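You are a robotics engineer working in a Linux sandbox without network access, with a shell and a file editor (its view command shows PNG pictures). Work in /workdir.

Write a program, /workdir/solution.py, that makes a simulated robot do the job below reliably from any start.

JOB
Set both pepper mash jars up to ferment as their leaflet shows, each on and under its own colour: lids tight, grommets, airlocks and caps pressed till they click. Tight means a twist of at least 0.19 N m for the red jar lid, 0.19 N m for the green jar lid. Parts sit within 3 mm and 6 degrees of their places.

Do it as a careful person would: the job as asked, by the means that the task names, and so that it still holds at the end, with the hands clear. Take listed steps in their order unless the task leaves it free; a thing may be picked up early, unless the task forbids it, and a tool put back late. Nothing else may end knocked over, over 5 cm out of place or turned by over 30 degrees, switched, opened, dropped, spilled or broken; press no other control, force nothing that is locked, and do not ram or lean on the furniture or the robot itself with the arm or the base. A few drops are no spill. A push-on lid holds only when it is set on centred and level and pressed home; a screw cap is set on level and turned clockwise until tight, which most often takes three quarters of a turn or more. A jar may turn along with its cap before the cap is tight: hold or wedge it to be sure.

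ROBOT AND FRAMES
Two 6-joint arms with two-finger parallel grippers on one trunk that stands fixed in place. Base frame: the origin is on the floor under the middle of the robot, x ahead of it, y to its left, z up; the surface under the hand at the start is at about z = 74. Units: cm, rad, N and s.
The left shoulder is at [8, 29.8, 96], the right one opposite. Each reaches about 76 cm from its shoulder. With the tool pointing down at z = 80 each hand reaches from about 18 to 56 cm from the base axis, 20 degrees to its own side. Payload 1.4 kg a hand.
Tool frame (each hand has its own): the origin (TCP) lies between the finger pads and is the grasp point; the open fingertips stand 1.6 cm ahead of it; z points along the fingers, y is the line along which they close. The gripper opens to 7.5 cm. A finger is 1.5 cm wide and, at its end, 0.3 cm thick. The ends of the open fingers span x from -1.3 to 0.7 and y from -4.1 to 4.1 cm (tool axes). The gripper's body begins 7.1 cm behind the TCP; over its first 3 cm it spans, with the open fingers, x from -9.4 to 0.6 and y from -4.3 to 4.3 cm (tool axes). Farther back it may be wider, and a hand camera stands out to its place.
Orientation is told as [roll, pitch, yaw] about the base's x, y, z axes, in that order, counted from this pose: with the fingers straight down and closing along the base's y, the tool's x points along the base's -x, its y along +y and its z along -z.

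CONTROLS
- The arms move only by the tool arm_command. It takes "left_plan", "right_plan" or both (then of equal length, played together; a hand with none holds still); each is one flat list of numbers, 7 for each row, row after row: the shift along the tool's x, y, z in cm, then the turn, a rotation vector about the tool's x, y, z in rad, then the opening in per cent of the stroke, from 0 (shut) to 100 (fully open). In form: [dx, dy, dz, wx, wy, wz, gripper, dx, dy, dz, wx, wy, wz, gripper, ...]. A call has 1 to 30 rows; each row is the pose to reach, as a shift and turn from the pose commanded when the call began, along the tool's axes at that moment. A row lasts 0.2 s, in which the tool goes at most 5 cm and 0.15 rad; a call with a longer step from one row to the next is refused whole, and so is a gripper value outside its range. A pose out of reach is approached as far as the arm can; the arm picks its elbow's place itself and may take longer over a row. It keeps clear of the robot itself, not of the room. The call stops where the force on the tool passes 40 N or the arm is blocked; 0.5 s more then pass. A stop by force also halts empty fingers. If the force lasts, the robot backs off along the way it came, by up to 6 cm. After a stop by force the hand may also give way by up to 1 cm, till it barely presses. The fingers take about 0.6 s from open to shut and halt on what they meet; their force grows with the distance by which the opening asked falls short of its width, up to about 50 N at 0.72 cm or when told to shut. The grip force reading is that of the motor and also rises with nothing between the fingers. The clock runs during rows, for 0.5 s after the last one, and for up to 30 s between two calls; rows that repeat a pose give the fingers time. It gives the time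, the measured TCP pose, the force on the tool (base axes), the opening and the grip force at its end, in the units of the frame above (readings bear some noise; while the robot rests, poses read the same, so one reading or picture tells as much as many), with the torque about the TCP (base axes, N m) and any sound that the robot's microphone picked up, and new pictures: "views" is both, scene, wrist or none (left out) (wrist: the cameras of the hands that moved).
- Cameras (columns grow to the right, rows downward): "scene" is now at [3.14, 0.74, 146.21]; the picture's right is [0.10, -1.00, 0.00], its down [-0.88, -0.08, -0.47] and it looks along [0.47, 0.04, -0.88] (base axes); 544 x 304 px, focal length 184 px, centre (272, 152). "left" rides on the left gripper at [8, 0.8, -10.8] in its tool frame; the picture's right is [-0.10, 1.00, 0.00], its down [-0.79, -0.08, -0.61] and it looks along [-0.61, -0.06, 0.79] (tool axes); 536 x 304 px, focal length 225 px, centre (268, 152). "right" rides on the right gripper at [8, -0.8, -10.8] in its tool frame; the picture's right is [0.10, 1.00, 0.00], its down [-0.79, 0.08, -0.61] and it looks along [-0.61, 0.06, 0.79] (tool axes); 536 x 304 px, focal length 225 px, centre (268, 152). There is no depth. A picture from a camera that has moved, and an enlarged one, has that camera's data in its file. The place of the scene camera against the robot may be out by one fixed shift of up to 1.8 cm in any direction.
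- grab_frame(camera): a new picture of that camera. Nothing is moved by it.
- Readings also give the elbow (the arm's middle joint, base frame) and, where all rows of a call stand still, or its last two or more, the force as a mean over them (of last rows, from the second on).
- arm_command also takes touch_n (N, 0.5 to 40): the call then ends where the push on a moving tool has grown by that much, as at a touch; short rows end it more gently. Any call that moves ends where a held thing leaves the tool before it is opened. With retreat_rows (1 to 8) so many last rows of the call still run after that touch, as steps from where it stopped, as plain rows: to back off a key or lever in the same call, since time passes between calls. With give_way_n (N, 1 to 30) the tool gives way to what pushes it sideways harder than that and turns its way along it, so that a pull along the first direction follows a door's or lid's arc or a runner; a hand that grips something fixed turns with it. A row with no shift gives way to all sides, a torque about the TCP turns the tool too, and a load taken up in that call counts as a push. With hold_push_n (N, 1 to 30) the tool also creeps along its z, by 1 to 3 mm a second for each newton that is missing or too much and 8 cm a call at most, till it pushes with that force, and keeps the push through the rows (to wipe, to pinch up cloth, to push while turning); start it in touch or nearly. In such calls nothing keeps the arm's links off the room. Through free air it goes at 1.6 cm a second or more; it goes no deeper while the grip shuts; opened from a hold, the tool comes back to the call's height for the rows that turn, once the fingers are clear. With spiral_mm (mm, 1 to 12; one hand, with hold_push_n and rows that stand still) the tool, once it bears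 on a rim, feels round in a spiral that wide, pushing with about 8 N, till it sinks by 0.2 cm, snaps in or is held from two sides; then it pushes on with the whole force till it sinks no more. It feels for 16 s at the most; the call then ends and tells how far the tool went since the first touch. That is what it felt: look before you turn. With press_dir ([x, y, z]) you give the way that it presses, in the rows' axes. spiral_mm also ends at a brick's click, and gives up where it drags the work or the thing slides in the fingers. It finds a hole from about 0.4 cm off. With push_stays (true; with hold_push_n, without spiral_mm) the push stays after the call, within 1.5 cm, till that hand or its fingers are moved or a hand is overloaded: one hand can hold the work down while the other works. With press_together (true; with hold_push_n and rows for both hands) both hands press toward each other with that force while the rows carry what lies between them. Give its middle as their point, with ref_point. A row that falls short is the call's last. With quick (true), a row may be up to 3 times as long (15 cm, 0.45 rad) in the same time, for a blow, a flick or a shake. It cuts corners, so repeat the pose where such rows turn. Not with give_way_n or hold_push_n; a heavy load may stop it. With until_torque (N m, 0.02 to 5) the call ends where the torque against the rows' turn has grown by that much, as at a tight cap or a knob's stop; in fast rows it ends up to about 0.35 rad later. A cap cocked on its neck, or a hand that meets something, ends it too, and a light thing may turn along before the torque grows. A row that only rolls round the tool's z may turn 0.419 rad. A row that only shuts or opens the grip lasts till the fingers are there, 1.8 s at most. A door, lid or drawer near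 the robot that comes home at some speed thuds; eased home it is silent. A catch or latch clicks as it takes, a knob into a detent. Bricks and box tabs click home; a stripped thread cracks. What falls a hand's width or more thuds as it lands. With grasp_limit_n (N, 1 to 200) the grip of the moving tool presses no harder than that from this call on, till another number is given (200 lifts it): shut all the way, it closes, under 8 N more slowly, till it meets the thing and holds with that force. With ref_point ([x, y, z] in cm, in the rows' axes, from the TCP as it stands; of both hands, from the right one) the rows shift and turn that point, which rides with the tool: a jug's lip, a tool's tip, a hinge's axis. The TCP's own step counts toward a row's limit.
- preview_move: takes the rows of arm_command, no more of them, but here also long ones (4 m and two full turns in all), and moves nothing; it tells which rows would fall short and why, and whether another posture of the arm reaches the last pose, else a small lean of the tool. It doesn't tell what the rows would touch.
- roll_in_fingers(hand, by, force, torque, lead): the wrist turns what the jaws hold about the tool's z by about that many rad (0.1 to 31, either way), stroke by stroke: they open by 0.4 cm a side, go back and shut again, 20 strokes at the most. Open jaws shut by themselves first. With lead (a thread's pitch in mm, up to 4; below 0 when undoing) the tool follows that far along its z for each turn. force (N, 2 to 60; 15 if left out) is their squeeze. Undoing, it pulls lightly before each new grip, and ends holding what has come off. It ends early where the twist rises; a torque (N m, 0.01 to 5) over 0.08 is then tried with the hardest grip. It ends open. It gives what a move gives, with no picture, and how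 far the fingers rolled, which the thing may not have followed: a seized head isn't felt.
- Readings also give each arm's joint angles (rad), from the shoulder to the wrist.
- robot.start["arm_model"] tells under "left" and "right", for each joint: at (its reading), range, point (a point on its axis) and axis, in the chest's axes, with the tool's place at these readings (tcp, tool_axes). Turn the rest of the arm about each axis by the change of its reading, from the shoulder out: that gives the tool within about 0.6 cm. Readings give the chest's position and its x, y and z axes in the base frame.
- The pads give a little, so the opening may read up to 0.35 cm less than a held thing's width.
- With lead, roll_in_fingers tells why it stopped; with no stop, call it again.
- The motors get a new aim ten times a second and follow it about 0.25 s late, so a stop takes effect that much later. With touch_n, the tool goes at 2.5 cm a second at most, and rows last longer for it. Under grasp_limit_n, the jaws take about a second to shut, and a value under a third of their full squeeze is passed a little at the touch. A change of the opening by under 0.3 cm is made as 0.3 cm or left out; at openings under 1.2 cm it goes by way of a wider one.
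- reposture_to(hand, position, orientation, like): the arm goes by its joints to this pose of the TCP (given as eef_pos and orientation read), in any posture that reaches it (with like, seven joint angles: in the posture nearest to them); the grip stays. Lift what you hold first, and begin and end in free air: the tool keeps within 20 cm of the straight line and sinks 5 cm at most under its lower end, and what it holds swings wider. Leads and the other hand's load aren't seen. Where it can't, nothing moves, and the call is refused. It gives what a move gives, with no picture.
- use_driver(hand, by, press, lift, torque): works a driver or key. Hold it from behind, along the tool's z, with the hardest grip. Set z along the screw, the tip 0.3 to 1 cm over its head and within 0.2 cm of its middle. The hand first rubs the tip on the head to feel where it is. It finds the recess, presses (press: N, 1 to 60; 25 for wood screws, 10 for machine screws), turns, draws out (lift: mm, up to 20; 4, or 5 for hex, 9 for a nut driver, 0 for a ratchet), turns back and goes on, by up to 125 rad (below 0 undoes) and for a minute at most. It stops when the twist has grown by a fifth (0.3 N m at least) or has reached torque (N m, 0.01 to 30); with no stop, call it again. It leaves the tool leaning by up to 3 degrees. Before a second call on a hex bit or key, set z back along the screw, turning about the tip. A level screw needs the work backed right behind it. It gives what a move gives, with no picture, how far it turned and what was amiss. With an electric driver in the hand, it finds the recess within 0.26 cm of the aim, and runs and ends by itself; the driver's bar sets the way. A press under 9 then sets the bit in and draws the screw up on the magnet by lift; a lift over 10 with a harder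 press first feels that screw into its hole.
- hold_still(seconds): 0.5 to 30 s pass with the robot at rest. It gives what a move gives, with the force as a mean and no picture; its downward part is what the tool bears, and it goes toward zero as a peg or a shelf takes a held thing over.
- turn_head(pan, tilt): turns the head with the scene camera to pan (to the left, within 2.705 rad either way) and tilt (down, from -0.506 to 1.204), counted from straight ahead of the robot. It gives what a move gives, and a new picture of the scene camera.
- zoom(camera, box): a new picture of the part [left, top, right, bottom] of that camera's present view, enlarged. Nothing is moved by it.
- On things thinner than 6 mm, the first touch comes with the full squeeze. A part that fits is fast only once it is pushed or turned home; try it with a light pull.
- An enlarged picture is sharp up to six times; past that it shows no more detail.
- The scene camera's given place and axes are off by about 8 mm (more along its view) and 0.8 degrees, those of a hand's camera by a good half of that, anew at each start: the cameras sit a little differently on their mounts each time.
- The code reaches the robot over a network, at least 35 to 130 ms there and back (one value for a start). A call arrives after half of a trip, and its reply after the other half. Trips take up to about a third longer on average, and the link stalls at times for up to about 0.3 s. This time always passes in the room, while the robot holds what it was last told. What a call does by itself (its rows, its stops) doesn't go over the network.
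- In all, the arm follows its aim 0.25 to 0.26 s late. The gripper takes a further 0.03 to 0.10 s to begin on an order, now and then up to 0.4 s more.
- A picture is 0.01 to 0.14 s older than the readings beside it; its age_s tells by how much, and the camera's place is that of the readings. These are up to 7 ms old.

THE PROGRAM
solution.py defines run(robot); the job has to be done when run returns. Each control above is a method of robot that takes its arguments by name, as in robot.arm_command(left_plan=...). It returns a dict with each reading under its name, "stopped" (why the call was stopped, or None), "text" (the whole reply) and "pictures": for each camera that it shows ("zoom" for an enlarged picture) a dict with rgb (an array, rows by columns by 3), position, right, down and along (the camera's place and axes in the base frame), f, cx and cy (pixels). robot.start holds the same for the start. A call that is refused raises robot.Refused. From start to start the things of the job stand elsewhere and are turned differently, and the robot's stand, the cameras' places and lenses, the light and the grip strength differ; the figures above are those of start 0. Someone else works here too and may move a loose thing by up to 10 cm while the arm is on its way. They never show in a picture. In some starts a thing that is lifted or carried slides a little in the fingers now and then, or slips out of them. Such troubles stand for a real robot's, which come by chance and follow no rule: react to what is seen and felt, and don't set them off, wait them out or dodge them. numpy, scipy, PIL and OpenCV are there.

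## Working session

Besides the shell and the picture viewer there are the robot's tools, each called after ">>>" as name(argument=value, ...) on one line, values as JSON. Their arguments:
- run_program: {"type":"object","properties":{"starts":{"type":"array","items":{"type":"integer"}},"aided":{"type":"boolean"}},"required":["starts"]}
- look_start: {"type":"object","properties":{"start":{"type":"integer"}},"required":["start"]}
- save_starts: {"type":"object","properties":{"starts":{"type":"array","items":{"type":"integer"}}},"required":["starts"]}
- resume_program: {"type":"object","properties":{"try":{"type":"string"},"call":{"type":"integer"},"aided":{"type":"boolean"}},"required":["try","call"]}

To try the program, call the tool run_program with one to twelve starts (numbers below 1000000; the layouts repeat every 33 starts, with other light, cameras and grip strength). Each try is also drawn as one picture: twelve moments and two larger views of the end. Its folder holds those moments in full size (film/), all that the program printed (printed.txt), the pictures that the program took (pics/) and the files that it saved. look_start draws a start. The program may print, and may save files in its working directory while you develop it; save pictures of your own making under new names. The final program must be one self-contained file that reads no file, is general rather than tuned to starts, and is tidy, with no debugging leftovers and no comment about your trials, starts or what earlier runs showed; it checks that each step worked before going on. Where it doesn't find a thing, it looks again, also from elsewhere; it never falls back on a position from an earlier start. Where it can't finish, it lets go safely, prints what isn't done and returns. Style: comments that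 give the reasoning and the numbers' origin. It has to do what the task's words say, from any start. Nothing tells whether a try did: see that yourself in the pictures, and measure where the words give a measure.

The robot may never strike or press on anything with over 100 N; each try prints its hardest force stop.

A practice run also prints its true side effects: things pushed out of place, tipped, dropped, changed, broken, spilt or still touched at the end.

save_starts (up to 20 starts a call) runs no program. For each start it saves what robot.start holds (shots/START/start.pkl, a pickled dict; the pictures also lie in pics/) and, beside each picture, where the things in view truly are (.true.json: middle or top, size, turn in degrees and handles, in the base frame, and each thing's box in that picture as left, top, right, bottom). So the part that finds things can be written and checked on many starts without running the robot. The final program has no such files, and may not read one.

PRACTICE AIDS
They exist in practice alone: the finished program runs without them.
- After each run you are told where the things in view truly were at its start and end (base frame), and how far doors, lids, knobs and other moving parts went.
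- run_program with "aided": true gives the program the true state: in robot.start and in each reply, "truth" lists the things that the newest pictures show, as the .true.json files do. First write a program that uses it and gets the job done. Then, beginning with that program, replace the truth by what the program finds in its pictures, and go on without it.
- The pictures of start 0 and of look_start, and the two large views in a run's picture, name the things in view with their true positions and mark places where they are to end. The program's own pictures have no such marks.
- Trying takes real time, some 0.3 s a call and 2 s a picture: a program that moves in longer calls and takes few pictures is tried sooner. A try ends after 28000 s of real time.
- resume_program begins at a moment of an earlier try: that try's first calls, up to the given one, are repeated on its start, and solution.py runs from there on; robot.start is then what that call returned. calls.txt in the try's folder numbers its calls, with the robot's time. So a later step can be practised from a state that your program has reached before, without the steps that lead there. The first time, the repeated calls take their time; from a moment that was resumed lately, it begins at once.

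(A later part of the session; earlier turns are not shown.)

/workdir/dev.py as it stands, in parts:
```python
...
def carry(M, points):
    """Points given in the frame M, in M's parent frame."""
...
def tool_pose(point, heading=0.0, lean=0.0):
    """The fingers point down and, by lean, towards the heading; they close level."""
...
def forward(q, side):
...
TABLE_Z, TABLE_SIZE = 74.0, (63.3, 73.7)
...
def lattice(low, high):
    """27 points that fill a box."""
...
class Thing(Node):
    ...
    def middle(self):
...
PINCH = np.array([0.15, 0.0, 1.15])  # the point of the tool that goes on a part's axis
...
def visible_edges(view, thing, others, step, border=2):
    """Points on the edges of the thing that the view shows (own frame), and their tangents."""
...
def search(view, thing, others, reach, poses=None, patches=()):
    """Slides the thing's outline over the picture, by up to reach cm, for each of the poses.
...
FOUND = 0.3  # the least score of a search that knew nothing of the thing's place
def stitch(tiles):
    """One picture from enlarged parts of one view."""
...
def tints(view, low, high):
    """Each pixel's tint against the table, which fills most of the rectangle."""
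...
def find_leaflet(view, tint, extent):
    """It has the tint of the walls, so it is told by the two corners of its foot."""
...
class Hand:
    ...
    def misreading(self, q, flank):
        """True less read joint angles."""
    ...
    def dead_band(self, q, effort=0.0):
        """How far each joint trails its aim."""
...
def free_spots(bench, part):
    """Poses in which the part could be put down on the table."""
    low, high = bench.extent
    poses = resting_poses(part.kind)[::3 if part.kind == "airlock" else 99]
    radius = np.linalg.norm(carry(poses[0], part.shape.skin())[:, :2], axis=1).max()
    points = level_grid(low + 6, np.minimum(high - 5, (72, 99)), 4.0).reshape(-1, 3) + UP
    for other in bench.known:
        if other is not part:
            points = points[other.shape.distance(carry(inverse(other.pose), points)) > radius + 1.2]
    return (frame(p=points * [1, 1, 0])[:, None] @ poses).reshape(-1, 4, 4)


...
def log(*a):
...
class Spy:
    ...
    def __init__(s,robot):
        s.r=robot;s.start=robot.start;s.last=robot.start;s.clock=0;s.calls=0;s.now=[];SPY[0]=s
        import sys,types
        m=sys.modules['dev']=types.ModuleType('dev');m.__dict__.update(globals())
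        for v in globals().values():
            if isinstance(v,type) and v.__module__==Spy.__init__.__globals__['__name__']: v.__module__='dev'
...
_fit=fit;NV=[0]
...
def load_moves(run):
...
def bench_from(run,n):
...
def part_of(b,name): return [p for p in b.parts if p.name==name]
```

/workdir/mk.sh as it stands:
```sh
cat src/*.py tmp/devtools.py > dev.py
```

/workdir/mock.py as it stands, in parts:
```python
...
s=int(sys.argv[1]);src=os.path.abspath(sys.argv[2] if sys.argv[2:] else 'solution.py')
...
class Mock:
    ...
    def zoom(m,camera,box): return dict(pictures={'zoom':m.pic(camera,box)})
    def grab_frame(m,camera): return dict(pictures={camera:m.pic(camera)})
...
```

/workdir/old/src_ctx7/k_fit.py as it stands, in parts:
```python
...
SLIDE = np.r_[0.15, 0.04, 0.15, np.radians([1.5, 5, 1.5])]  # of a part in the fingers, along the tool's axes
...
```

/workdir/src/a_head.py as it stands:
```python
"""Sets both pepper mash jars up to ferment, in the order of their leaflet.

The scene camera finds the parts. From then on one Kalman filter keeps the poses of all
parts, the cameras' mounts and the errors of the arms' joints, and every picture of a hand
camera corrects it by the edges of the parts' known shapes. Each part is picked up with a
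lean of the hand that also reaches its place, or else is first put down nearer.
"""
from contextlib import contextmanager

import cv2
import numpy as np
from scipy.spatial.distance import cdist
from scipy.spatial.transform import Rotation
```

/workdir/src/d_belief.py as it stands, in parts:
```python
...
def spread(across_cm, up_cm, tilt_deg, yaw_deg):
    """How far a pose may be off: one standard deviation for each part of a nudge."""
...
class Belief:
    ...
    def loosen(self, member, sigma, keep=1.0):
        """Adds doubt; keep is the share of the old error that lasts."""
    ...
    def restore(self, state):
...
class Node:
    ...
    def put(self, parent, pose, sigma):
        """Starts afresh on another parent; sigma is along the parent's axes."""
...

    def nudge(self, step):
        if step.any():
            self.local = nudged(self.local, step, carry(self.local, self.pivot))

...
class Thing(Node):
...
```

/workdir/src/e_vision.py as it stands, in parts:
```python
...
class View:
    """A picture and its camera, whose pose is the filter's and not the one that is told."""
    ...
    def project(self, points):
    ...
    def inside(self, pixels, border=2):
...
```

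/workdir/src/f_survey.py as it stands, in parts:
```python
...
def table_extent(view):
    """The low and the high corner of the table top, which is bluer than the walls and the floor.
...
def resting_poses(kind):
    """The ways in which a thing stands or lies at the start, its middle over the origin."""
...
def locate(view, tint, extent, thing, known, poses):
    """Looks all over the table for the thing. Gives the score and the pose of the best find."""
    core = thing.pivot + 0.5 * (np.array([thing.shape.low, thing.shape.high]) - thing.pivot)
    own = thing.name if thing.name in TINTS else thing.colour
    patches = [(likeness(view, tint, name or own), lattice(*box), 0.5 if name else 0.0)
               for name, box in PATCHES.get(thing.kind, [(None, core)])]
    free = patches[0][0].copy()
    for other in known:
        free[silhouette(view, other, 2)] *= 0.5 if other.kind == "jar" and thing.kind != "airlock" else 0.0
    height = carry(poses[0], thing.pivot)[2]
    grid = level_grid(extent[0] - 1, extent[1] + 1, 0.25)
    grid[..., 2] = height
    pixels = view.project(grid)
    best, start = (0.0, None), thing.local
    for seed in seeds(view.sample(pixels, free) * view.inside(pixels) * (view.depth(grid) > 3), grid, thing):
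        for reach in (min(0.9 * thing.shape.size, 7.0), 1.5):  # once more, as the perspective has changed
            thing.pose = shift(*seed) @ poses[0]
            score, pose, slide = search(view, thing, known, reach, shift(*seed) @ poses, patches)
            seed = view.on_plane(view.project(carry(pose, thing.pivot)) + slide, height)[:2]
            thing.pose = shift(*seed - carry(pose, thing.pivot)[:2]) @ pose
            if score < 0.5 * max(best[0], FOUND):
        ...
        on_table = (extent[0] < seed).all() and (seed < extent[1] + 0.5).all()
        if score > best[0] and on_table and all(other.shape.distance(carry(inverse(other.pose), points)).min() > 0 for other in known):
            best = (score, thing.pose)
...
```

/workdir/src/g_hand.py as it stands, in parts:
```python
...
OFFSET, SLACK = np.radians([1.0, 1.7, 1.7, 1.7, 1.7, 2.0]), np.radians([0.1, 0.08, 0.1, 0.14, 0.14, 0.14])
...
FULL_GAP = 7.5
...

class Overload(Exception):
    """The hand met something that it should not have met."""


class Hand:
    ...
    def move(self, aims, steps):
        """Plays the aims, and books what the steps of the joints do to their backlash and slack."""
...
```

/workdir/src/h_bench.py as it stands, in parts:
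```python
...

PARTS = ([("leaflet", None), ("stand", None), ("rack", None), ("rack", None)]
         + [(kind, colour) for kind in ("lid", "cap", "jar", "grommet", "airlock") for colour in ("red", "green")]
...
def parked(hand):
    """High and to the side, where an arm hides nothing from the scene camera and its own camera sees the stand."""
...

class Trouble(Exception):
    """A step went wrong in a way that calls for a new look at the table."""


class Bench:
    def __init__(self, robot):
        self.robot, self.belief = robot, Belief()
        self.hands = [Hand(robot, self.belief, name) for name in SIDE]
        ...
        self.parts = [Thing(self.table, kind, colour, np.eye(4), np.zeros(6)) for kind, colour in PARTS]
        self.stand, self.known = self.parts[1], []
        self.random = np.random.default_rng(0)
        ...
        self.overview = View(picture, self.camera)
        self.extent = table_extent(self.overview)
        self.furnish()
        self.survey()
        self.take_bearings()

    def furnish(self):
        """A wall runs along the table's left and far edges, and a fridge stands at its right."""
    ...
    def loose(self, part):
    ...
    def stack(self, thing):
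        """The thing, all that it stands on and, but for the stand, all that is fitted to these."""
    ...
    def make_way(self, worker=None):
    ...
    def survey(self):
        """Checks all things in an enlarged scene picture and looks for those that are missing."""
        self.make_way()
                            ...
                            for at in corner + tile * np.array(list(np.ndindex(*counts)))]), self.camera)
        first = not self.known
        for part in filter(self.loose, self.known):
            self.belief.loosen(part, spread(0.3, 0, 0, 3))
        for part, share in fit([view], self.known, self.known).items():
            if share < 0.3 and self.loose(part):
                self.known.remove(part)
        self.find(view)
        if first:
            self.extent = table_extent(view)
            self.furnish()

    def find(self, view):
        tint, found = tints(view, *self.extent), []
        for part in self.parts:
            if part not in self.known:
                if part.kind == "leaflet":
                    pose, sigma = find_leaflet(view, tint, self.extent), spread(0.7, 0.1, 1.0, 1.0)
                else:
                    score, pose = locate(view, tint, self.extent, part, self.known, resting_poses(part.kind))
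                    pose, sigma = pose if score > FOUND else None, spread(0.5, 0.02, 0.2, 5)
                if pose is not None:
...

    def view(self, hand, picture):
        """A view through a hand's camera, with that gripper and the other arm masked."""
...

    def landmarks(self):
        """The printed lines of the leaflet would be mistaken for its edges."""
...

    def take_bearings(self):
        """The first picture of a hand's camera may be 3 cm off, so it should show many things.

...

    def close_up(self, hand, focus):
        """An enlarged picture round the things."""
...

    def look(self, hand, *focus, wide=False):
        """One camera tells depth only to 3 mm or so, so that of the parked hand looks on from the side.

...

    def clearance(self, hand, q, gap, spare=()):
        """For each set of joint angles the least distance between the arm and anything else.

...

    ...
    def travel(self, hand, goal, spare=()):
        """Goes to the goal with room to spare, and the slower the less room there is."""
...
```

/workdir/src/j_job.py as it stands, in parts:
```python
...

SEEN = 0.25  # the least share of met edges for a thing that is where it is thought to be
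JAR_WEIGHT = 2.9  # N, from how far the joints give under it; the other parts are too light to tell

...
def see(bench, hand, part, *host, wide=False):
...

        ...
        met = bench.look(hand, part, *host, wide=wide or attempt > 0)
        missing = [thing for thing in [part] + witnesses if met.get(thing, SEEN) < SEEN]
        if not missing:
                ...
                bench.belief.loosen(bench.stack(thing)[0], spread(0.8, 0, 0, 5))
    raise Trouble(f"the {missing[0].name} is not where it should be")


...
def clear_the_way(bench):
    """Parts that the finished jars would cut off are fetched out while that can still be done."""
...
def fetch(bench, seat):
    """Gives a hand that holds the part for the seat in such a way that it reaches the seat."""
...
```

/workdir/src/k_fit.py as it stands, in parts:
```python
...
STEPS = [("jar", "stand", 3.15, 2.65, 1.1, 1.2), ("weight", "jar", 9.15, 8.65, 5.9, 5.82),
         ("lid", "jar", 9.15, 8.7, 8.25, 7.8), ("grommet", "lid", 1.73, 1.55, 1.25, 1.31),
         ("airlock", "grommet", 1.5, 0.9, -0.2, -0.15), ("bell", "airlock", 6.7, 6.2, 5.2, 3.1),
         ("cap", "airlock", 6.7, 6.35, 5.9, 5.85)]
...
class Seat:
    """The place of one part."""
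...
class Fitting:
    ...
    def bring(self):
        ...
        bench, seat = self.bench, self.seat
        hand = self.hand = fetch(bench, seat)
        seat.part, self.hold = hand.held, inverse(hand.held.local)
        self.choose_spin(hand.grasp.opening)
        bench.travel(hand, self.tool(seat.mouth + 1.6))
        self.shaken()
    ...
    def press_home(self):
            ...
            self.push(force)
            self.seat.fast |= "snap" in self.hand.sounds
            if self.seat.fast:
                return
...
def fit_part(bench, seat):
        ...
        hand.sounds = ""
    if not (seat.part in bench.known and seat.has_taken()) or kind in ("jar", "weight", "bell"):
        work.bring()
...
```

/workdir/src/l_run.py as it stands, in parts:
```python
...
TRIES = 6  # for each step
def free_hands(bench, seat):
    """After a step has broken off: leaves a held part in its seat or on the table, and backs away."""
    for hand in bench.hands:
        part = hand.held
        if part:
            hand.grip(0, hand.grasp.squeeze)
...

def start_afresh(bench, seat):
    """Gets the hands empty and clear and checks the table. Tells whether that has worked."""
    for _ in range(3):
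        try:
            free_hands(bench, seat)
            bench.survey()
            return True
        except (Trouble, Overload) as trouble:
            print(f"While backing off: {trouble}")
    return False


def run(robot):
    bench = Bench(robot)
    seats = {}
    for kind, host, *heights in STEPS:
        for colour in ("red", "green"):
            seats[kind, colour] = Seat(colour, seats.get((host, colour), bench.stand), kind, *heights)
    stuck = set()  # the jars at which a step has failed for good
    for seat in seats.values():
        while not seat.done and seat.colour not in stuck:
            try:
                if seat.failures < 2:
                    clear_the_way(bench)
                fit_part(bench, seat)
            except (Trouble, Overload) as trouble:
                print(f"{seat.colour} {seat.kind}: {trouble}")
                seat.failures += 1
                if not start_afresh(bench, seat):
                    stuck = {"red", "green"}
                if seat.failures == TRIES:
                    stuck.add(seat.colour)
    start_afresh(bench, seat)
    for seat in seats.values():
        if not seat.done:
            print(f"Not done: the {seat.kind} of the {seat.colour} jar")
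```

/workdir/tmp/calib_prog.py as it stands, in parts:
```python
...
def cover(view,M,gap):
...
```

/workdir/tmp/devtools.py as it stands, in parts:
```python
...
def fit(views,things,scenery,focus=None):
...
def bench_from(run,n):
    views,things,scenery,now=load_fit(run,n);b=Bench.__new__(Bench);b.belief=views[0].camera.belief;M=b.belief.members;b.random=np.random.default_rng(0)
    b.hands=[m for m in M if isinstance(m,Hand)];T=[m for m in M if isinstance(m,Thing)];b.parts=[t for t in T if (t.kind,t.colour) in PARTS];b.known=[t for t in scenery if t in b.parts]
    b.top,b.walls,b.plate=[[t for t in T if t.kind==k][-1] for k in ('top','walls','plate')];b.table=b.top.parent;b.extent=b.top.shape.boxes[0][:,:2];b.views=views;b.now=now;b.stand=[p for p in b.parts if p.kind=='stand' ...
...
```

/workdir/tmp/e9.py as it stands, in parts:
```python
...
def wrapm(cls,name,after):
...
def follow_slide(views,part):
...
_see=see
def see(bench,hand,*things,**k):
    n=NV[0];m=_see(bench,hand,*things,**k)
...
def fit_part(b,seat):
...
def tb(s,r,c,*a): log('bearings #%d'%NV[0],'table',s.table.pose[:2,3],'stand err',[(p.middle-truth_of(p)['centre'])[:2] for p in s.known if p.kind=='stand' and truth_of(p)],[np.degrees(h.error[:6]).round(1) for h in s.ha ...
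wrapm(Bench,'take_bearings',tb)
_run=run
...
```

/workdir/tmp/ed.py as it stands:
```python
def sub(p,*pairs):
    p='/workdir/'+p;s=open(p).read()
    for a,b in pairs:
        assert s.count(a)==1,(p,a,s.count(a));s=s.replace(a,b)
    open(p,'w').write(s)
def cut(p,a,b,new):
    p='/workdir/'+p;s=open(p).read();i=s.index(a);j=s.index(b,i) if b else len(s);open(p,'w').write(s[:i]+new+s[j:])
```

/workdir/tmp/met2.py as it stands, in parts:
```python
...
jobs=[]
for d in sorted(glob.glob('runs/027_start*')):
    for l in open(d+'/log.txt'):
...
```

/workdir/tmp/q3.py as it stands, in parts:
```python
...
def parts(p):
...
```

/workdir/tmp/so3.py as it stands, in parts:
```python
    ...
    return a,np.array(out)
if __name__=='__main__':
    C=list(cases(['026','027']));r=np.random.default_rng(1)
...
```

```bash
cd /workdir && cat > tmp/x.py <<'EOF'
from ed import *
sub('src/g_hand.py',('''class Overload(Exception):
    """The hand met something that it should not have met."""
''','''class Trouble(Exception):
    """A step went wrong in a way that calls for a new look at the table."""


class Overload(Trouble):
    """The robot has stopped a move."""
'''))
sub('src/d_belief.py',('''    def nudge(self, step):
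        if step.any():''','''    def rides_on(self, other):
        return self.parent is other or (isinstance(self.parent, Node) and self.parent.rides_on(other))

    def nudge(self, step):
        if step.any():'''))
sub('src/f_survey.py',('''    free = patches[0][0].copy()
    for other in known:
''','''    free, others = patches[0][0].copy(), [other for other in known if not other.rides_on(thing)]
    for other in others:
'''),('''min() > 0 for other in known):''','''min() > 0 for other in others):'''))
sub('src/h_bench.py',('''class Trouble(Exception):
    """A step went wrong in a way that calls for a new look at the table."""


''',''),
('''        self.furnish()
        self.survey()
        self.take_bearings()
''','''        self.furnish()
'''),
('''        """Checks all things in an enlarged scene picture and looks for those that are missing."""''',
 '''        """Checks all things in an enlarged scene picture and looks for those that are missing, also from elsewhere."""'''),
('''        for part, share in fit([view], self.known, self.known).items():
            if share < 0.3 and self.loose(part):
                self.known.remove(part)
        self.find(view)
        if first:
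            self.extent = table_extent(view)
            self.furnish()
''','''        for part, shares in fit([view], self.known, self.known).items():
            if shares.max() < 0.45 and self.loose(part):
                self.known.remove(part)
        self.find(view)
        if first:
            self.extent = table_extent(view)
            self.furnish()
        if first or any(part not in self.known for part in self.parts[1:]):
            self.look_round()
'''),
('''                    score, pose = locate(view, tint, self.extent, part, self.known, resting_poses(part.kind))
''','''                    poses = resting_poses(part.kind)
                    if any(other.rides_on(part) for other in self.known):  # jars may hide the labels that tell its ends apart
                        poses = poses[poses[:, :2, 0] @ part.pose[:2, 0] > 0]
                    score, pose = locate(view, tint, self.extent, part, self.known, poses)
'''),
('''        for part in self.parts:
            if part not in self.known:
                if part.kind == "leaflet":''','''        for part in self.parts if view.camera is self.camera else self.parts[1:]:
            if part not in self.known:
                if part.kind == "leaflet":'''))
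cut('src/h_bench.py','    def take_bearings(self):','    def close_up(','''    def look_round(self):
        """Takes the whole table in with each hand's camera, which also sees what hides from the head.

        Pictures in three postures tell the errors of the joints from those of the table's place.
        """
        for hand in self.hands:
            self.make_way(hand)
            hand.opening = FULL_GAP
            for pose in (tool_pose((30, 5 + 17 * hand.side, 96), -0.3 * hand.side, 0.15),
                         tool_pose((40, 3 + 12 * hand.side, 97), -0.4 * hand.side, 0.45), parked(hand)):
                with suppress(Trouble):  # where there is no room, the other postures have to do
                    self.travel(hand, pose)
                view = self.view(hand, self.robot.grab_frame(camera=hand.name)["pictures"][hand.name])
                fit([view], self.landmarks() + hand.fingers, self.known + [self.plate])
                self.find(view)

''')
cut('src/h_bench.py','    def look(self, hand, *focus','    def clearance(','''    def look(self, hand, part, *host, wide=False):
        """One camera tells depth only to 3 mm or so, so that of the parked hand looks on from the side.

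        Gives for each thing the best share of its edges that a picture has met.
        """
        views, onlooker = [self.close_up(hand, (part, *host))], self.other(hand)
        sketch = View(onlooker.picture, onlooker.camera)
        if sketch.inside(sketch.project(part.middle)):
            # What counts in its picture is how the things stand to each other, not where they are.
            self.belief.loosen(onlooker, np.r_[np.zeros(6), SLACK / 2])
            views.append(self.close_up(onlooker, (part, *host)))
        around = [self.view(hand, self.robot.grab_frame(camera=hand.name)["pictures"][hand.name])] if wide else []
        fingers = hand.fingers if hand.gap > 7.4 else []
        focus = set(sum((self.stack(thing) for thing in (part, *host)), fingers))
        sunk = [thing for thing in self.known if thing.kind == "weight" and thing is not part and not self.loose(thing)]

        def read():
            met = fit(views + around, self.landmarks() + fingers, self.known + [self.plate], focus)
            return sum(shares.sum() for thing, shares in met.items() if thing in focus and thing not in sunk), met, self.belief.state()

        # Now and then something has shifted by more than the filter allows for. So the pictures
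        # are read once more with wide doubts, and this counts if it meets clearly more edges.
        prior, narrow = self.belief.state(), read()
        self.belief.restore(prior)
        self.belief.loosen(hand, np.r_[np.zeros(6), 2 * SLACK])
        for thing in self.known:
            if thing is hand.held or thing in sunk:
                self.belief.loosen(thing, 1.5 * SLIDE if thing is hand.held else spread(0.25, 0.05, 0, 0))
            elif thing in focus and self.loose(thing):
                self.belief.loosen(thing, spread(0.3, 0, 0, 2))
        score, met, state = read()
        if score < narrow[0] + 0.1:
            score, met, state = narrow
        self.belief.restore(state)
        if hand.held in met and met[hand.held].max() < 0.5 and follow_slide(views, hand.held):
            met = read()[1]
        return {thing: shares.max() for thing, shares in met.items()}

''')
sub('src/a_head.py',('from contextlib import contextmanager','from contextlib import contextmanager, suppress'))
sub('src/j_job.py',('''SEEN = 0.25  # the least share of met edges for a thing that is where it is thought to be
''',''),
('''def see(bench''','''def least_share(bench, thing):
    """The share of met edges under which a thing isn't where it is thought to be.

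    Glass meets fewer of them, and so does what the fingers or other parts cover.
    """
    return 0.42 if bench.loose(thing) and thing.kind not in ("jar", "weight", "stand") else 0.25


def see(bench'''),
('''if met.get(thing, SEEN) < SEEN]''','''if met.get(thing, 1.0) < least_share(bench, thing)]'''),
('''    raise Trouble(f"the {missing[0].name} is not where it should be")''','''    if bench.loose(missing[0]):
        bench.known.remove(missing[0])
    raise Trouble(f"the {missing[0].name} is not where it should be")'''))
sub('src/k_fit.py',('''    for hand in bench.hands:
        hand.sounds = ""
    if not (seat''','''    if not (seat'''),
('''        hand = self.hand = fetch(bench, seat)
''','''        hand = self.hand = fetch(bench, seat)
        for either in bench.hands:
            either.sounds = ""
'''),
('''            self.seat.fast |= "snap" in self.hand.sounds
''','''            self.seat.fast |= any("snap" in hand.sounds for hand in self.bench.hands)
'''))
cut('src/l_run.py','def start_afresh(',None,'''def start_afresh(bench, seat):
    """Gets the hands empty and clear and checks the table. Tells whether that has worked."""
    for _ in range(3):
        try:
            free_hands(bench, seat)
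            bench.survey()
            return True
        except (Trouble, bench.robot.Refused) as trouble:
            print(f"While backing off: {trouble}")
    return False


def work_through(bench, seats):
    """Does the steps in their order. Where one fails for good, the other jar is still finished."""
    going = {"red", "green"} if start_afresh(bench, seats[0]) else set()
    for seat in seats:
        while not seat.done and seat.colour in going:
            try:
                if bench.stand not in bench.known:
                    raise Trouble("the stand is not to be seen")
                if seat.failures < 2:
                    clear_the_way(bench)
                fit_part(bench, seat)
            except (Trouble, bench.robot.Refused) as trouble:
                print(f"{seat.colour} {seat.kind}: {trouble}")
                seat.failures += 1
                if not start_afresh(bench, seat):
                    going.clear()
                if seat.failures == TRIES:
                    going.discard(seat.colour)
    start_afresh(bench, seats[-1])


def run(robot):
    try:
        bench = Bench(robot)
    except (Trouble, robot.Refused) as trouble:
        print(f"Nothing is done, since the arms didn't get to their places: {trouble}")
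        return
    seats = {}
    for kind, host, *heights in STEPS:
        for colour in ("red", "green"):
            seats[kind, colour] = Seat(colour, seats.get((host, colour), bench.stand), kind, *heights)
    work_through(bench, list(seats.values()))
    for seat in seats.values():
        if not seat.done:
            print(f"Not done: the {seat.kind} of the {seat.colour} jar")
''')
sub('tmp/e9.py',("wrapm(Bench,'take_bearings',tb)","wrapm(Bench,'look_round',tb)"))
EOF
./py tmp/x.py; sed -n 50,80p mock.py; grep -n "Refused" mock.py tmp/devtools.py
```

```text
    def turn_head(m,pan,tilt): r=m.reply();r['pictures']={'scene':m.pic('scene')};return r
EFF=[0];_fo=Hand.follow
def fo(h,path,push=0.,at=(0,0,0)):
    EFF[0]=h.burden(path[-1]);return _fo(h,path,0.,at)
Hand.follow=fo
BENCH=[];init=Bench.__init__
def binit(b,*a): BENCH.append(b);init(b,*a)
Bench.__init__=binit
key='_fit' if '_fit' in G else 'fit';real=G[key]
def fake(views,things,scenery,*a,**k):
    if views[0].width>600 and BENCH[0].robot.start is start and M.t<25: return real(views,things,scenery,*a,**k)
    views[0].camera.belief.covariance*=.3;return {t:.8 for t in things}
G[key]=fake;M=Mock();t0=time.time()
try: G['run'](M)
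finally: print('sim %.0f s, %d pictures, real %.0f s'%(M.t,M.pics,time.time()-t0))
mock.py:11:    class Refused(Exception): pass
```

```bash
cd /workdir && cat > tmp/x.py <<'EOF'
from ed import *
sub('src/h_bench.py',('for part, shares in fit([view], self.known, self.known).items():','for part, shares in fit([view], self.landmarks(), self.known).items():'))
sub('mock.py',('return {t:.8 for t in things}','return {t:np.array([.8]) for t in things}'))
sub('tmp/devtools.py',('s.r=robot;s.start','s.r=robot;s.Refused=robot.Refused;s.start'))
EOF
./py tmp/x.py; sh mk.sh; ./py mock.py 3 | tail -5
cat > tmp/fw.py <<'EOF'
# can the hand cameras find a missing part by themselves?
import sys,glob
from dev import *
from dev import _fit
import dev
from multiprocessing import Pool
def job(a):
    run,n=a;out=[]
    b=bench_from(run,n);v=b.views[0];b.camera=None
    _fit([v],b.landmarks()+v.camera.parent.fingers,b.known+[b.plate]);st=b.belief.state();known=list(b.known)
    for p in b.parts[1:]:
        b.belief.restore(st);b.known=[t for t in known if t is not p];m=p.middle.copy()
        vis=v.inside(v.project(m),5) and len(visible_edges(v,p,known,.3)[0])>=.6*len(visible_edges(v,p,[],.3,-999)[0])>0
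        b.find(v)
        out.append((run,n,p.name,bool(vis),np.linalg.norm(p.middle-m) if p in b.known else -1))
    return out
if __name__=='__main__':
    A=[(r[5:],n) for r in sorted(glob.glob('runs/027_start*'))[:6] for n in range(5,11)]
    with Pool(2) as p: R=sum(p.map(job,A),[])
    for k in dict.fromkeys(r[2] for r in R):
        S=[r for r in R if r[2]==k]
        print(k,'visible',sum(r[3] for r in S),'found',sum(r[3] and 0<=r[4]<1 for r in S),'extra',sum(not r[3] and 0<=r[4]<1 for r in S),'WRONG',[(r[0][9:],r[1],round(r[4],1)) for r in S if r[4]>=1],'starts',len({r[0] for r in S if 0<=r[4]<1}))
EOF
time ./py tmp/fw.py
```

```text
Not done: the bell of the red jar
Not done: the bell of the green jar
Not done: the cap of the red jar
Not done: the cap of the green jar
sim 479 s, 209 pictures, real 34 s
stand visible 36 found 18 extra 0 WRONG [] starts 5
rack visible 57 found 48 extra 0 WRONG [] starts 6
red lid visible 27 found 26 extra 5 WRONG [] starts 6
green lid visible 28 found 28 extra 3 WRONG [] starts 6
red cap visible 21 found 20 extra 1 WRONG [('18', 10, np.float64(1.3))] starts 6
green cap visible 28 found 28 extra 2 WRONG [] starts 6
red jar visible 26 found 20 extra 1 WRONG [('16', 10, np.float64(1.7)), ('17', 10, np.float64(2.8)), ('19', 8, np.float64(2.0))] starts 6
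green jar visible 31 found 28 extra 2 WRONG [] starts 6
red grommet visible 26 found 24 extra 0 WRONG [('17', 10, np.float64(1.1)), ('19', 6, np.float64(23.8))] starts 6
green grommet visible 29 found 24 extra 1 WRONG [] starts 6
red airlock visible 24 found 19 extra 1 WRONG [('14', 10, np.float64(2.6)), ('18', 8, np.float64(2.6)), ('18', 9, np.float64(2.4)), ('18', 10, np.float64(3.8))] starts 6
green airlock visible 25 found 7 extra 2 WRONG [('14', 7, np.float64(2.9)), ('19', 6, np.float64(5.3))] starts 5
weight visible 45 found 25 extra 0 WRONG [('19', 10, np.float64(63.1)), ('19', 10, np.float64(35.8))] starts 6
bell visible 52 found 25 extra 2 WRONG [('15', 6, np.float64(41.6)), ('15', 6, np.float64(46.4)), ('16', 8, np.float64(43.2)), ('16', 9, np.float64(25.4)), ('16', 9, np.float64(45.8))] starts 6
real	1m40.789s
user	2m59.136s
sys	0m1.038s
```

```bash
cd /workdir && ./py mock.py 3 | head -8; cat > tmp/x.py <<'EOF'
from ed import *
sub('tmp/fw.py',("        b.find(v)\n","        L.clear();b.find(v)\n"),
("if p in b.known else -1))","if p in b.known else -1,[round(float(x),2) for x in L]))"),
("def job(a):","""L=[];_l=dev.locate
def loc(*a): r=_l(*a);L.append(r[0]);return r
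def ft(*a):
    m=_fit(*a);L.extend(x.max() for x in m.values());return m
dev.locate=loc;dev.fit=ft
def job(a):"""),
("[(r[0][9:],r[1],round(r[4],1)) for r in S if r[4]>=1]","[(round(float(r[4]),1),r[5]) for r in S if r[4]>=1],'ok score',np.percentile([r[5][0] for r in S if 0<=r[4]<1],[10,50]),'share',np.percentile([r[5][-1] for r in S if 0<=r[4]<1],[10,50])"))
EOF
./py tmp/x.py; ./py tmp/fw.py
```

```text
red jar: the red jar is out of reach
red jar: the red jar is out of reach
red jar: the red jar is out of reach
red jar: the red jar is out of reach
red jar: the red jar is out of reach
red jar: the red jar is out of reach
green lid: the green lid doesn't sit right
green lid: the green lid doesn't sit right
stand visible 36 found 18 extra 0 WRONG [] ok score [0.34 0.44] share [0.71 0.83] starts 5
rack visible 57 found 48 extra 0 WRONG [] ok score [0.55 0.65] share [0.7  0.81] starts 6
red lid visible 27 found 26 extra 5 WRONG [] ok score [0.78 0.87] share [0.71 0.86] starts 6
green lid visible 28 found 28 extra 3 WRONG [] ok score [0.39 0.82] share [0.75 0.93] starts 6
red cap visible 21 found 20 extra 1 WRONG [(1.3, [0.59, 0.49])] ok score [0.63 0.78] share [0.68 0.76] starts 6
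green cap visible 28 found 28 extra 2 WRONG [] ok score [0.68 0.79] share [0.74 0.79] starts 6
red jar visible 26 found 20 extra 1 WRONG [(1.7, [0.4, 0.46]), (2.8, [0.44, 0.33]), (2.0, [0.34, 0.82])] ok score [0.4  0.48] share [0.56 0.64] starts 6
green jar visible 31 found 28 extra 2 WRONG [] ok score [0.38 0.49] share [0.53 0.67] starts 6
red grommet visible 26 found 24 extra 0 WRONG [(1.1, [0.38, 0.62]), (23.8, [0.55])] ok score [0.61 0.71] share [0.56 0.67] starts 6
green grommet visible 29 found 24 extra 1 WRONG [] ok score [0.4  0.63] share [0.55 0.75] starts 6
red airlock visible 24 found 19 extra 1 WRONG [(2.6, [0.67, 0.8]), (2.6, [0.51, 0.43]), (2.4, [0.58, 0.48]), (3.8, [0.33, 0.44])] ok score [0.39 0.47] share [0.47 0.68] starts 6
green airlock visible 25 found 7 extra 2 WRONG [(2.9, [0.35, 0.61]), (5.3, [0.73])] ok score [0.34 0.42] share [0.52 0.75] starts 5
weight visible 45 found 25 extra 0 WRONG [(63.1, [0.31, 0.68]), (35.8, [0.31, 0.68])] ok score [0.36 0.43] share [0.64 0.72] starts 6
bell visible 52 found 25 extra 2 WRONG [(41.6, [0.49, 0.84]), (46.4, [0.49, 0.84]), (43.2, [0.37, 0.45]), (25.4, [0.37, 0.55]), (45.8, [0.37, 0.55])] ok score [0.43 0.6 ] share [0.69 0.8 ] starts 6
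```

```bash
cd /workdir && cat > tmp/x.py <<'EOF'
from ed import *
cut('src/h_bench.py','        self.find(view)\n        if first:','    def view(self, hand','''        self.find(view, self.missing())
        if first:
            self.extent = table_extent(view)
            self.furnish()
        if first or self.missing():
            self.look_round()

    def missing(self):
        """The parts that aren't known, each with the score that a find has to beat."""
        return {part: FOUND for part in self.parts if part not in self.known}

    def find(self, view, wanted):
        tint, found = tints(view, *self.extent), []
        for part in wanted:
            others, poses = [thing for thing in self.known if thing is not part], resting_poses(part.kind)
            if any(thing.rides_on(part) for thing in others):  # jars may hide the labels that tell the stand's ends apart
                poses = poses[poses[:, :2, 0] @ part.pose[:2, 0] > 0]
            score, pose = locate(view, tint, self.extent, part, others, poses)
            if score > wanted[part]:
                part.put(self.table, pose, spread(0.5, 0.02, 0.2, 5))
                self.known, wanted[part] = others + [part], score
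                found.append(part)
        fit([view], found, self.known)

''')
sub('src/h_bench.py',('''        first = not self.known
''','''        first = not self.known
        if first and (pose := find_leaflet(view, tints(view, *self.extent), self.extent)) is not None:
            self.known.append(Thing(self.table, "leaflet", None, pose, spread(0.7, 0.1, 1.0, 1.0)))
            fit([view], self.known, self.known)
'''),
('''        for hand in self.hands:
            self.make_way(hand)
            hand.opening = FULL_GAP
''','''        wanted = self.missing()
        for hand in self.hands:
            self.make_way(hand)
            hand.opening = FULL_GAP
'''),('                self.find(view)\n','                self.find(view, wanted)\n'),
('PARTS = ([("leaflet", None), ("stand", None),','PARTS = ([("stand", None),'),('self.parts[1], []','self.parts[0], []'))
sub('tmp/devtools.py',("b.known=[t for t in scenery if t in b.parts]","b.known=[t for t in scenery if t in b.parts or t.kind=='leaflet']"))
EOF
./py tmp/x.py; sh mk.sh; sed -n '/def survey/,/def missing/p' src/h_bench.py; cat old/src_ctx9a/*.py tmp/devtools.py > /tmp/olddev.py; sed -i 's/return {t:np.array(\[.8\]) for t in things}/return {t:np.array([.8]) if hasattr(Belief,"state") else .8 for t in things}/' mock.py;  ./py mock.py 3 /tmp/olddev.py | head -3; for s in 0 1 2; do ./py mock.py $s | sed -n '1p;$p'; done
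```

```text
    def survey(self):
        """Checks all things in an enlarged scene picture and looks for those that are missing, also from elsewhere."""
        self.make_way()
        low, high = self.extent
        pixels = self.overview.project(lattice(np.r_[low, TABLE_Z], np.r_[high, TABLE_Z + 9]))
        size = np.array([self.overview.width, self.overview.height])
        tile = size // 4
        counts = np.minimum(np.ceil(np.ptp(pixels, axis=0) / tile).astype(int), 4)
        corner = np.clip((pixels.min(0) + pixels.max(0) - counts * tile) // 2, 0, size - counts * tile).astype(int)
        view = View(stitch([self.robot.zoom(camera="scene", box=np.r_[at, at + tile].tolist())["pictures"]["zoom"]
                            for at in corner + tile * np.array(list(np.ndindex(*counts)))]), self.camera)
        first = not self.known
        if first and (pose := find_leaflet(view, tints(view, *self.extent), self.extent)) is not None:
            self.known.append(Thing(self.table, "leaflet", None, pose, spread(0.7, 0.1, 1.0, 1.0)))
            fit([view], self.known, self.known)
        for part in filter(self.loose, self.known):
            self.belief.loosen(part, spread(0.3, 0, 0, 3))
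        for part, shares in fit([view], self.landmarks(), self.known).items():
            if shares.max() < 0.45 and self.loose(part):
                self.known.remove(part)
        self.find(view, self.missing())
        if first:
            self.extent = table_extent(view)
            self.furnish()
        if first or self.missing():
            self.look_round()

    def missing(self):
red jar: the red jar is out of reach
red jar: the red jar is out of reach
red jar: the red jar is out of reach
green weight: no weight is to be seen
sim 884 s, 342 pictures, real 81 s
red jar: no jar is to be seen
sim 464 s, 239 pictures, real 56 s
green lid: the green lid doesn't sit right
sim 791 s, 310 pictures, real 55 s
```

```bash
cd /workdir && cat > tmp/x.py <<'EOF'
from ed import *
cut('src/h_bench.py','    def survey(self):','    def missing(self):','''    def enlarged_scene(self):
        """The table in a picture that is pieced together from fourfold enlargements."""
        low, high = self.extent
        pixels = self.overview.project(lattice(np.r_[low, TABLE_Z], np.r_[high, TABLE_Z + 9]))
        size = np.array([self.overview.width, self.overview.height])
        tile = size // 4
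        counts = np.minimum(np.ceil(np.ptp(pixels, axis=0) / tile).astype(int), 4)
        corner = np.clip((pixels.min(0) + pixels.max(0) - counts * tile) // 2, 0, size - counts * tile).astype(int)
        return View(stitch([self.robot.zoom(camera="scene", box=np.r_[at, at + tile].tolist())["pictures"]["zoom"]
                            for at in corner + tile * np.array(list(np.ndindex(*counts)))]), self.camera)

    def explore(self):
        """Finds everything for the first time."""
        view = self.enlarged_scene()
        pose = find_leaflet(view, tints(view, *self.extent), self.extent)
        leaflet = [] if pose is None else [Thing(self.table, "leaflet", None, pose, spread(0.7, 0.1, 1.0, 1.0))]
        self.known += leaflet
        self.find(view, self.missing())
        fit([view], leaflet, self.known)
        self.extent = table_extent(view)
        self.furnish()
        self.look_round()

    def survey(self):
        """Checks that all things are still in their places and looks for the missing ones, also from elsewhere."""
        self.make_way()
        view = self.enlarged_scene()
        for part in filter(self.loose, self.landmarks()):
            self.belief.loosen(part, spread(0.3, 0, 0, 3))
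        for part, shares in fit([view], self.landmarks(), self.known).items():
            if shares.max() < 0.45 and self.loose(part):
                self.known.remove(part)
        self.find(view, self.missing())
        if self.missing():
            self.look_round()

''')
sub('src/h_bench.py',('''        self.extent = table_extent(self.overview)
        self.furnish()
''','''        self.extent = table_extent(self.overview)
        self.explore()
'''))
sub('src/l_run.py',('''{"red", "green"} if start_afresh(bench, seats[0]) else set()''','''{"red", "green"}'''),
('since the arms didn\'t get to their places','since the first look at the table failed'))
EOF
./py tmp/x.py; sh mk.sh; ./py mock.py 2 | sed -n '1p;$p'; for a in "027_start14 red" "027_start16 green" "027_start19 red"; do echo $a; ./py tmp/wt3.py $a 3; done; cat src/b_kin.py | sed -n 60,142p
```

```text
green lid: the green lid doesn't sit right
sim 791 s, 310 pictures, real 61 s
027_start14 red
69 start [-0.04  0.09] dx -10 -14 -14 -11 -13 -13 -13 -11 -9 -5 -3 2 6 4 | dy -5 0 -1 3 -2 5 4 5 10 11 11 14 15 9
      tilt x -0.2 -0.3 -0.2 -0.0 -0.1 -0.0 0.2 0.5 0.3 0.3 0.2 0.4 0.3 0.2 | y 0.3 0.3 0.3 0.6 0.4 0.6 0.6 0.6 0.6 0.7 0.5 0.6 0.6 0.4
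70 start [-0.12  0.04] dx -6 -3 -6 -4 -3 -4 -6 -5 -3 -5 0 0 3 4 | dy 14 17 16 18 17 18 20 22 21 19 24 20 15 21
      tilt x 0.2 0.2 0.0 0.1 0.3 0.3 0.4 0.3 0.6 0.3 0.5 0.5 0.4 0.4 | y 0.3 0.3 0.4 0.5 0.5 0.7 0.7 0.8 0.8 0.9 0.9 0.8 0.8 0.7
71 start [-0.15 -0.11] dx -4 -5 -5 -8 -6 -5 -7 -9 -3 -2 2 6 7 8 | dy 11 15 14 18 20 26 25 28 32 32 36 38 37 37
      tilt x 0.3 0.0 0.2 0.2 0.2 -0.0 0.3 0.1 0.2 0.2 0.2 0.3 0.3 0.3 | y 0.2 0.0 0.1 0.0 0.3 0.3 0.4 0.5 0.3 0.5 0.4 0.2 0.3 0.1
027_start16 green
99 start [-0.14 -0.  ] dx -1 -2 1 2 0 0 1 2 1 | dy 7 8 6 8 11 12 13 19 17
      tilt x -0.2 -0.1 0.1 0.1 0.3 0.4 0.5 0.5 0.7 | y 0.5 0.5 0.6 0.8 0.8 0.9 0.8 1.0 0.7
100 start [-0.39 -0.05] dx 2 1 8 12 13 17 21 26 26 | dy 20 21 28 32 38 43 47 54 56
      tilt x 0.4 0.2 0.0 0.3 0.4 0.5 0.5 0.6 0.6 | y 0.2 0.2 0.4 0.3 0.2 0.2 0.2 0.2 0.2
101 start [-0.3  -0.12] dx 3 5 4 7 14 16 19 20 26 | dy 19 23 28 32 36 41 45 46 51
      tilt x 0.3 0.3 0.0 -0.0 0.3 0.2 0.3 0.5 0.6 | y 0.4 0.3 0.3 0.4 0.3 0.3 0.3 0.3 0.3
027_start19 red
62 start [-0.01  0.09] dx -11 -10 -10 -10 -9 -6 -6 -5 1 0 2 4 7 9 | dy 4 4 5 2 2 4 4 5 7 6 4 4 2 1
      tilt x -0.4 -0.3 -0.7 -0.5 -0.7 -0.3 -0.3 -0.1 0.1 0.0 0.1 0.2 0.4 0.5 | y 0.3 0.5 0.5 0.7 0.7 0.9 0.7 0.9 0.9 0.8 0.9 1.0 0.8 0.8
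63 start [-0.15  0.09] dx 4 5 3 3 5 5 3 -1 0 0 1 -2 -1 -4 | dy 12 16 15 13 11 11 10 13 12 0 5 7 4 -13
      tilt x 0.4 0.5 0.3 0.4 0.4 0.4 0.5 0.6 0.6 0.7 0.7 0.6 0.8 0.7 | y 0.2 0.1 0.1 0.2 0.3 0.3 0.3 0.4 0.4 0.1 0.2 0.3 0.3 0.2
64 start [-0.03 -0.03] dx 5 3 5 -1 -1 0 1 -3 -4 -4 -4 -10 -11 -12 | dy 20 20 20 17 7 14 16 9 8 4 13 -2 0 -7
      tilt x 0.3 0.1 0.4 0.5 0.5 0.5 0.5 0.6 0.6 0.7 0.6 0.7 0.8 0.8 | y 0.1 0.3 0.4 0.4 0.4 0.4 0.5 0.6 0.5 0.5 0.5 0.4 0.5 0.4


def unit(v):
    return v / np.maximum(np.linalg.norm(v, axis=-1, keepdims=True), 1e-9)


def wrap(angle, period=2 * np.pi):
    return (angle + period / 2) % period - period / 2


def tool_pose(point, heading=0.0, lean=0.0):
    """The fingers point down and, by lean, towards the heading; they close level."""
    return frame(turn(2, heading) @ turn(1, -np.asarray(lean, float)) @ TOOL_DOWN, point)


def between(A, B, share):
    """Poses on the straight way from A to B."""
    share = np.asarray(share, float)[:, None]
    return frame(A[:3, :3] @ rotmat(share * rotvec(A[:3, :3].T @ B[:3, :3])),
                 A[:3, 3] + share * (B[:3, 3] - A[:3, 3]))


def links(q, side):
    """Frames of upper arm, forearm, wrist link, roll motor and tool at joint angles q."""
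    q = np.asarray(q, float)
    yaw = turn(2, -side * q[..., 0])
    upper = yaw @ turn(1, q[..., 1])
    fore = yaw @ turn(1, q[..., 1] + q[..., 2] - ELBOW_STRAIGHT)
    wrist = yaw @ turn(1, q[..., 1] + q[..., 2] + q[..., 3])
    motor = wrist @ turn(0, -side * (q[..., 4] - np.pi / 2))
    tool = motor @ turn(2, -side * q[..., 5])
    p0 = YAW_AXIS * [1, side, 1] + SHOULDER_OUT * yaw[..., 0]
    p1 = p0 + UPPER_ARM * upper[..., 2]
    p2 = p1 + FOREARM * fore[..., 2]
    p3 = p2 + WRIST_LINK * wrist[..., 2]
    p4 = p3 + HAND_CRANK * tool[..., 0] + HAND_LENGTH * tool[..., 2]
    return [frame(*f) for f in ((upper, p0), (fore, p1), (wrist, p2), (motor, p3), (tool, p4))]


def forward(q, side):
    return links(q, side)[-1]


def solve(M, side):
    """Joint angles (elbow up) for tool poses M, and how far they keep from their limits.

    The margin is in rad; below zero the pose is out of reach.
    """
    R = M[..., :3, :3]
    v = M[..., :3, 3] - HAND_CRANK * R[..., 0] - HAND_LENGTH * R[..., 2] - YAW_AXIS * [1, side, 1]
    azimuth = np.arctan2(v[..., 1], v[..., 0])
    R = turn(2, -azimuth) @ R
    pitch = np.arctan2(R[..., 0, 2], R[..., 2, 2])
    pitch = wrap(pitch - 2.4) + 2.4
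    sideways = -np.arcsin(np.clip(R[..., 1, 2], -1, 1))
    roll = np.arctan2(R[..., 1, 0], R[..., 1, 1])
    out = np.hypot(v[..., 0], v[..., 1]) - SHOULDER_OUT - WRIST_LINK * np.sin(pitch)
    rise = v[..., 2] - WRIST_LINK * np.cos(pitch)
    cosine = (out ** 2 + rise ** 2 - UPPER_ARM ** 2 - FOREARM ** 2) / (2 * UPPER_ARM * FOREARM)
    bend = np.arccos(np.clip(cosine, -1, 1))
    shoulder = np.arctan2(out, rise) - np.arctan2(FOREARM * np.sin(bend), UPPER_ARM + FOREARM * np.cos(bend))
    elbow = bend + ELBOW_STRAIGHT
    q = np.stack([-side * azimuth, shoulder, elbow, pitch - shoulder - elbow,
                  np.pi / 2 - side * sideways, -side * roll], -1)
    margin = np.minimum(q - JOINT_LOW, JOINT_HIGH - q).min(-1)
    return q, np.where(cosine > 1, 1 - cosine, margin)


def jacobian(q, side):
    """Columns: the shift at the base's origin and the turn that each joint gives the tool."""
    upper, fore, wrist, motor, _ = links(q, side)
    axes = np.stack([np.broadcast_to(-side * UP, upper[..., :3, 1].shape), upper[..., :3, 1], fore[..., :3, 1],
                     wrist[..., :3, 1], -side * wrist[..., :3, 0], -side * motor[..., :3, 2]], -2)
    points = np.stack([np.broadcast_to(YAW_AXIS * [1, side, 1], upper[..., :3, 3].shape)]
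                      + [link[..., :3, 3] for link in (upper, fore, wrist, motor, motor)], -2)
    return np.swapaxes(np.concatenate([np.cross(points, axes), axes], -1), -1, -2)


def torques(q, side, point, force):
    """Joint torques (N m) with which the tool exerts a force at one of its points."""
    place = (forward(q, side) @ np.r_[point, 1.0])[..., :3]
    wrench = np.concatenate([np.broadcast_to(force, place.shape), np.cross(place, force)], -1)
    return (wrench[..., None, :] @ jacobian(q, side))[..., 0, :] / 100
```

```bash
cd /workdir && cat > tmp/wt4.py <<'EOF'
import sys,glob,re,gzip,pickle
from dev import *
run,c=sys.argv[1:3];on=False;M=load_moves(run);k=0
for l in open(f'runs/{run}/log.txt'):
    if l.startswith('=='): on=l.startswith(f'== {c} lid')
    m=re.search(r'#(\d+) met',l)
    if on and m:
        n=int(m[1]);mv=[x for x in M if x['n']==n and x['held']=='lid' and 'screw' in x['who']]
        if not mv: continue
        k+=1
        if k!=int(sys.argv[3]): continue
        b=bench_from(run,n);h=[h for h in b.hands if h.side==mv[0]['side']][0];jar=part_of(b,c+' jar')[0]
        q0=mv[0]['r0'];print(h.name,'q',q0,'jar',jar.middle,'bands',1e3*h.dead_band(q0))
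        for x in mv:
            pa=carry(forward(x['aims'][-1]+h.misreading(x['read'],0),h.side),PINCH);p=carry(forward(x['read']+h.misreading(x['read'],0),h.side),PINCH)
            print(x['who'][-2][:5],'step',(1e3*(x['read']-x['r0'])).round().astype(int),'aim-read',(1e3*(x['aims'][-1]-x['read'])).round().astype(int),'off',(p-jar.middle)[:2],'F',np.round(x['F'],1),'gap',x['gap'])
EOF
./py tmp/wt4.py 027_start16 green 2; ./py tmp/wt4.py 027_start14 red 3; grep -A14 "== green lid" runs/027_start16/log.txt | cut -c1-170 | tail -9
```

```text
left q [0.71 1.05 0.87 0.54 2.1  0.49] jar [57.92 -4.76 79.74] bands [ 3.5  18.92 10.68 10.22  7.75  5.5 ]
follo step [ -24  -61  134 -124 -103 -128] aim-read [ -6  45  40  99 -35 -12] off [-0.37  0.15] F [ 6.2 -5.4  7.5] gap 5.5
follo step [ -20  -40   87  -88 -100 -120] aim-read [ -8  47  46 100 -35 -19] off [-0.37  0.16] F [ 6.4 -5.2  6.9] gap 5.5
follo step [ -26  -28   61  -65 -115 -122] aim-read [ -7  52  36 117 -25 -18] off [-0.3   0.23] F [ 7.3 -6.2  6.8] gap 5.5
follo step [ -26   -7   14  -15 -119 -117] aim-read [ -6  48  45 111 -13 -18] off [-0.26  0.27] F [ 1.2 -1.9  7. ] gap 5.5
follo step [ -26    4   -6    7 -120 -121] aim-read [ -5  73  31 121  -2 -14] off [-0.25  0.33] F [-6.2  3.5  8.7] gap 5.5
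follo step [ -26   15  -31   32 -119 -120] aim-read [ -4  75  31 117   9 -13] off [-0.21  0.39] F [-6.1  2.4  8.4] gap 5.5
follo step [ -24   29  -62   64 -110 -122] aim-read [ -4  77  29 113  16 -14] off [-0.18  0.43] F [-2.5  1.1  7.9] gap 5.5
follo step [ -22   47  -96   94 -104 -126] aim-read [ -4  78  21 112  23 -19] off [-0.12  0.49] F [-6.5  3.9  8. ] gap 5.5
follo step [ -5  16 -33  33 -25 -33] aim-read [ -3  77  25 105  26 -17] off [-0.12  0.51] F [-6.   2.8  7.8] gap 5.5
left q [0.44 0.74 1.37 0.59 2.2  0.89] jar [55.61 16.2  79.78] bands [ 3.5  16.43 10.06  8.78  8.55  5.5 ]
follo step [ -17  -48  101 -130  -68 -153] aim-read [ -6  34  39  57 -47 -15] off [-0.19 -0.  ] F [ 4.5 -3.7  7.3] gap 5.5
follo step [ -15  -44   89 -119  -70 -152] aim-read [ -8  39  38  67 -47 -16] off [-0.2   0.04] F [ 3.7 -2.7  7.8] gap 5.5
follo step [ -20  -32   63  -87  -91 -147] aim-read [ -7  39  40  76 -36 -13] off [-0.21  0.03] F [ 1.8 -3.1  8. ] gap 5.5
follo step [ -21  -22   46  -63  -90 -131] aim-read [ -8  39  41  80 -34 -19] off [-0.23  0.07] F [-0.2 -1.3  7.9] gap 5.5
follo step [ -27  -17   35  -48 -110 -136] aim-read [ -5  42  38  89 -17 -15] off [-0.22  0.09] F [ 1.5 -1.6  8.6] gap 5.5
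follo step [ -26  -10   21  -28 -105 -131] aim-read [ -4  44  33  99  -8 -12] off [-0.21  0.15] F [ 3.7 -2.6  8.3] gap 5.5
follo step [ -25    3   -4    5 -105 -124] aim-read [ -4  63  22 108   0 -16] off [-0.23  0.14] F [-2.5 -0.2  7.9] gap 5.5
follo step [ -25    5   -8   12 -103 -125] aim-read [ -4  67  15 113   7 -19] off [-0.24  0.17] F [-3.2 -0.2  7.9] gap 5.5
follo step [ -24   18  -37   48  -99 -133] aim-read [ -4  65  19 103  12 -18] off [-0.19  0.21] F [-3.7  0.3  8. ] gap 5.5
follo step [ -23   24  -47   65  -98 -138] aim-read [ -3  66  18  98  23 -18] off [-0.18  0.21] F [-3.9  1.2  8.6] gap 5.5
follo step [ -20   34  -67   90  -87 -146] aim-read [ -2  64  18  89  31 -17] off [-0.13  0.25] F [-4.  -0.1  7.3] gap 5.5
follo step [ -16   45  -89  117  -75 -154] aim-read [ -3  62  22  75  36 -17] off [-0.09  0.27] F [-6.7  0.6  8.3] gap 5.5
follo step [ -14   55 -106  139  -68 -167] aim-read [ -2  62  22  60  46 -14] off [-0.08  0.26] F [-6.  -0.5  8.3] gap 5.5
follo step [ -4  28 -55  70 -21 -77] aim-read [ -4  64  18  57  45 -16] off [-0.07  0.26] F [-6.4  0.1  6.7] gap 5.5
  look t580 est [ 0.13 -0.07] z 9.79 tilt 0.5 | true [0.1 0. ] z 9.70 tilt 1/0 yaw 53 -7 #99 met 0.88 0.59
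  sunk(aim 0, 6) False t587 est [-0.01  0.02] z 8.44 tilt 0.4  
    twist 9 10 11 16 14 11 7 10 12 z 8.00
  look t599 est [ 0.03 -0.02] z 8.31 tilt 0.0 | true [0. 0.] z 8.30 tilt 0/0 yaw -13 -8 #100 met 0.94 0.55
    twist 17 14 13 8 9 11 16 12 13 z 7.85
  look t618 est [ 0.04 -0.02] z 8.23 tilt 0.0 | true [0. 0.] z 8.30 tilt 0/0 yaw -78 -9 #101 met 0.93 0.54
    twist 14 11 9 8 11 15 14 13 9 z 7.83
  look t637 est [ 0.04 -0.02] z 8.16 tilt 0.0 | true [0. 0.] z 8.20 tilt 0/0 yaw -143 -8 #102 met 0.91 0.46
    twist 12 7 14 6 11 7 13 14 13 z 7.78
```

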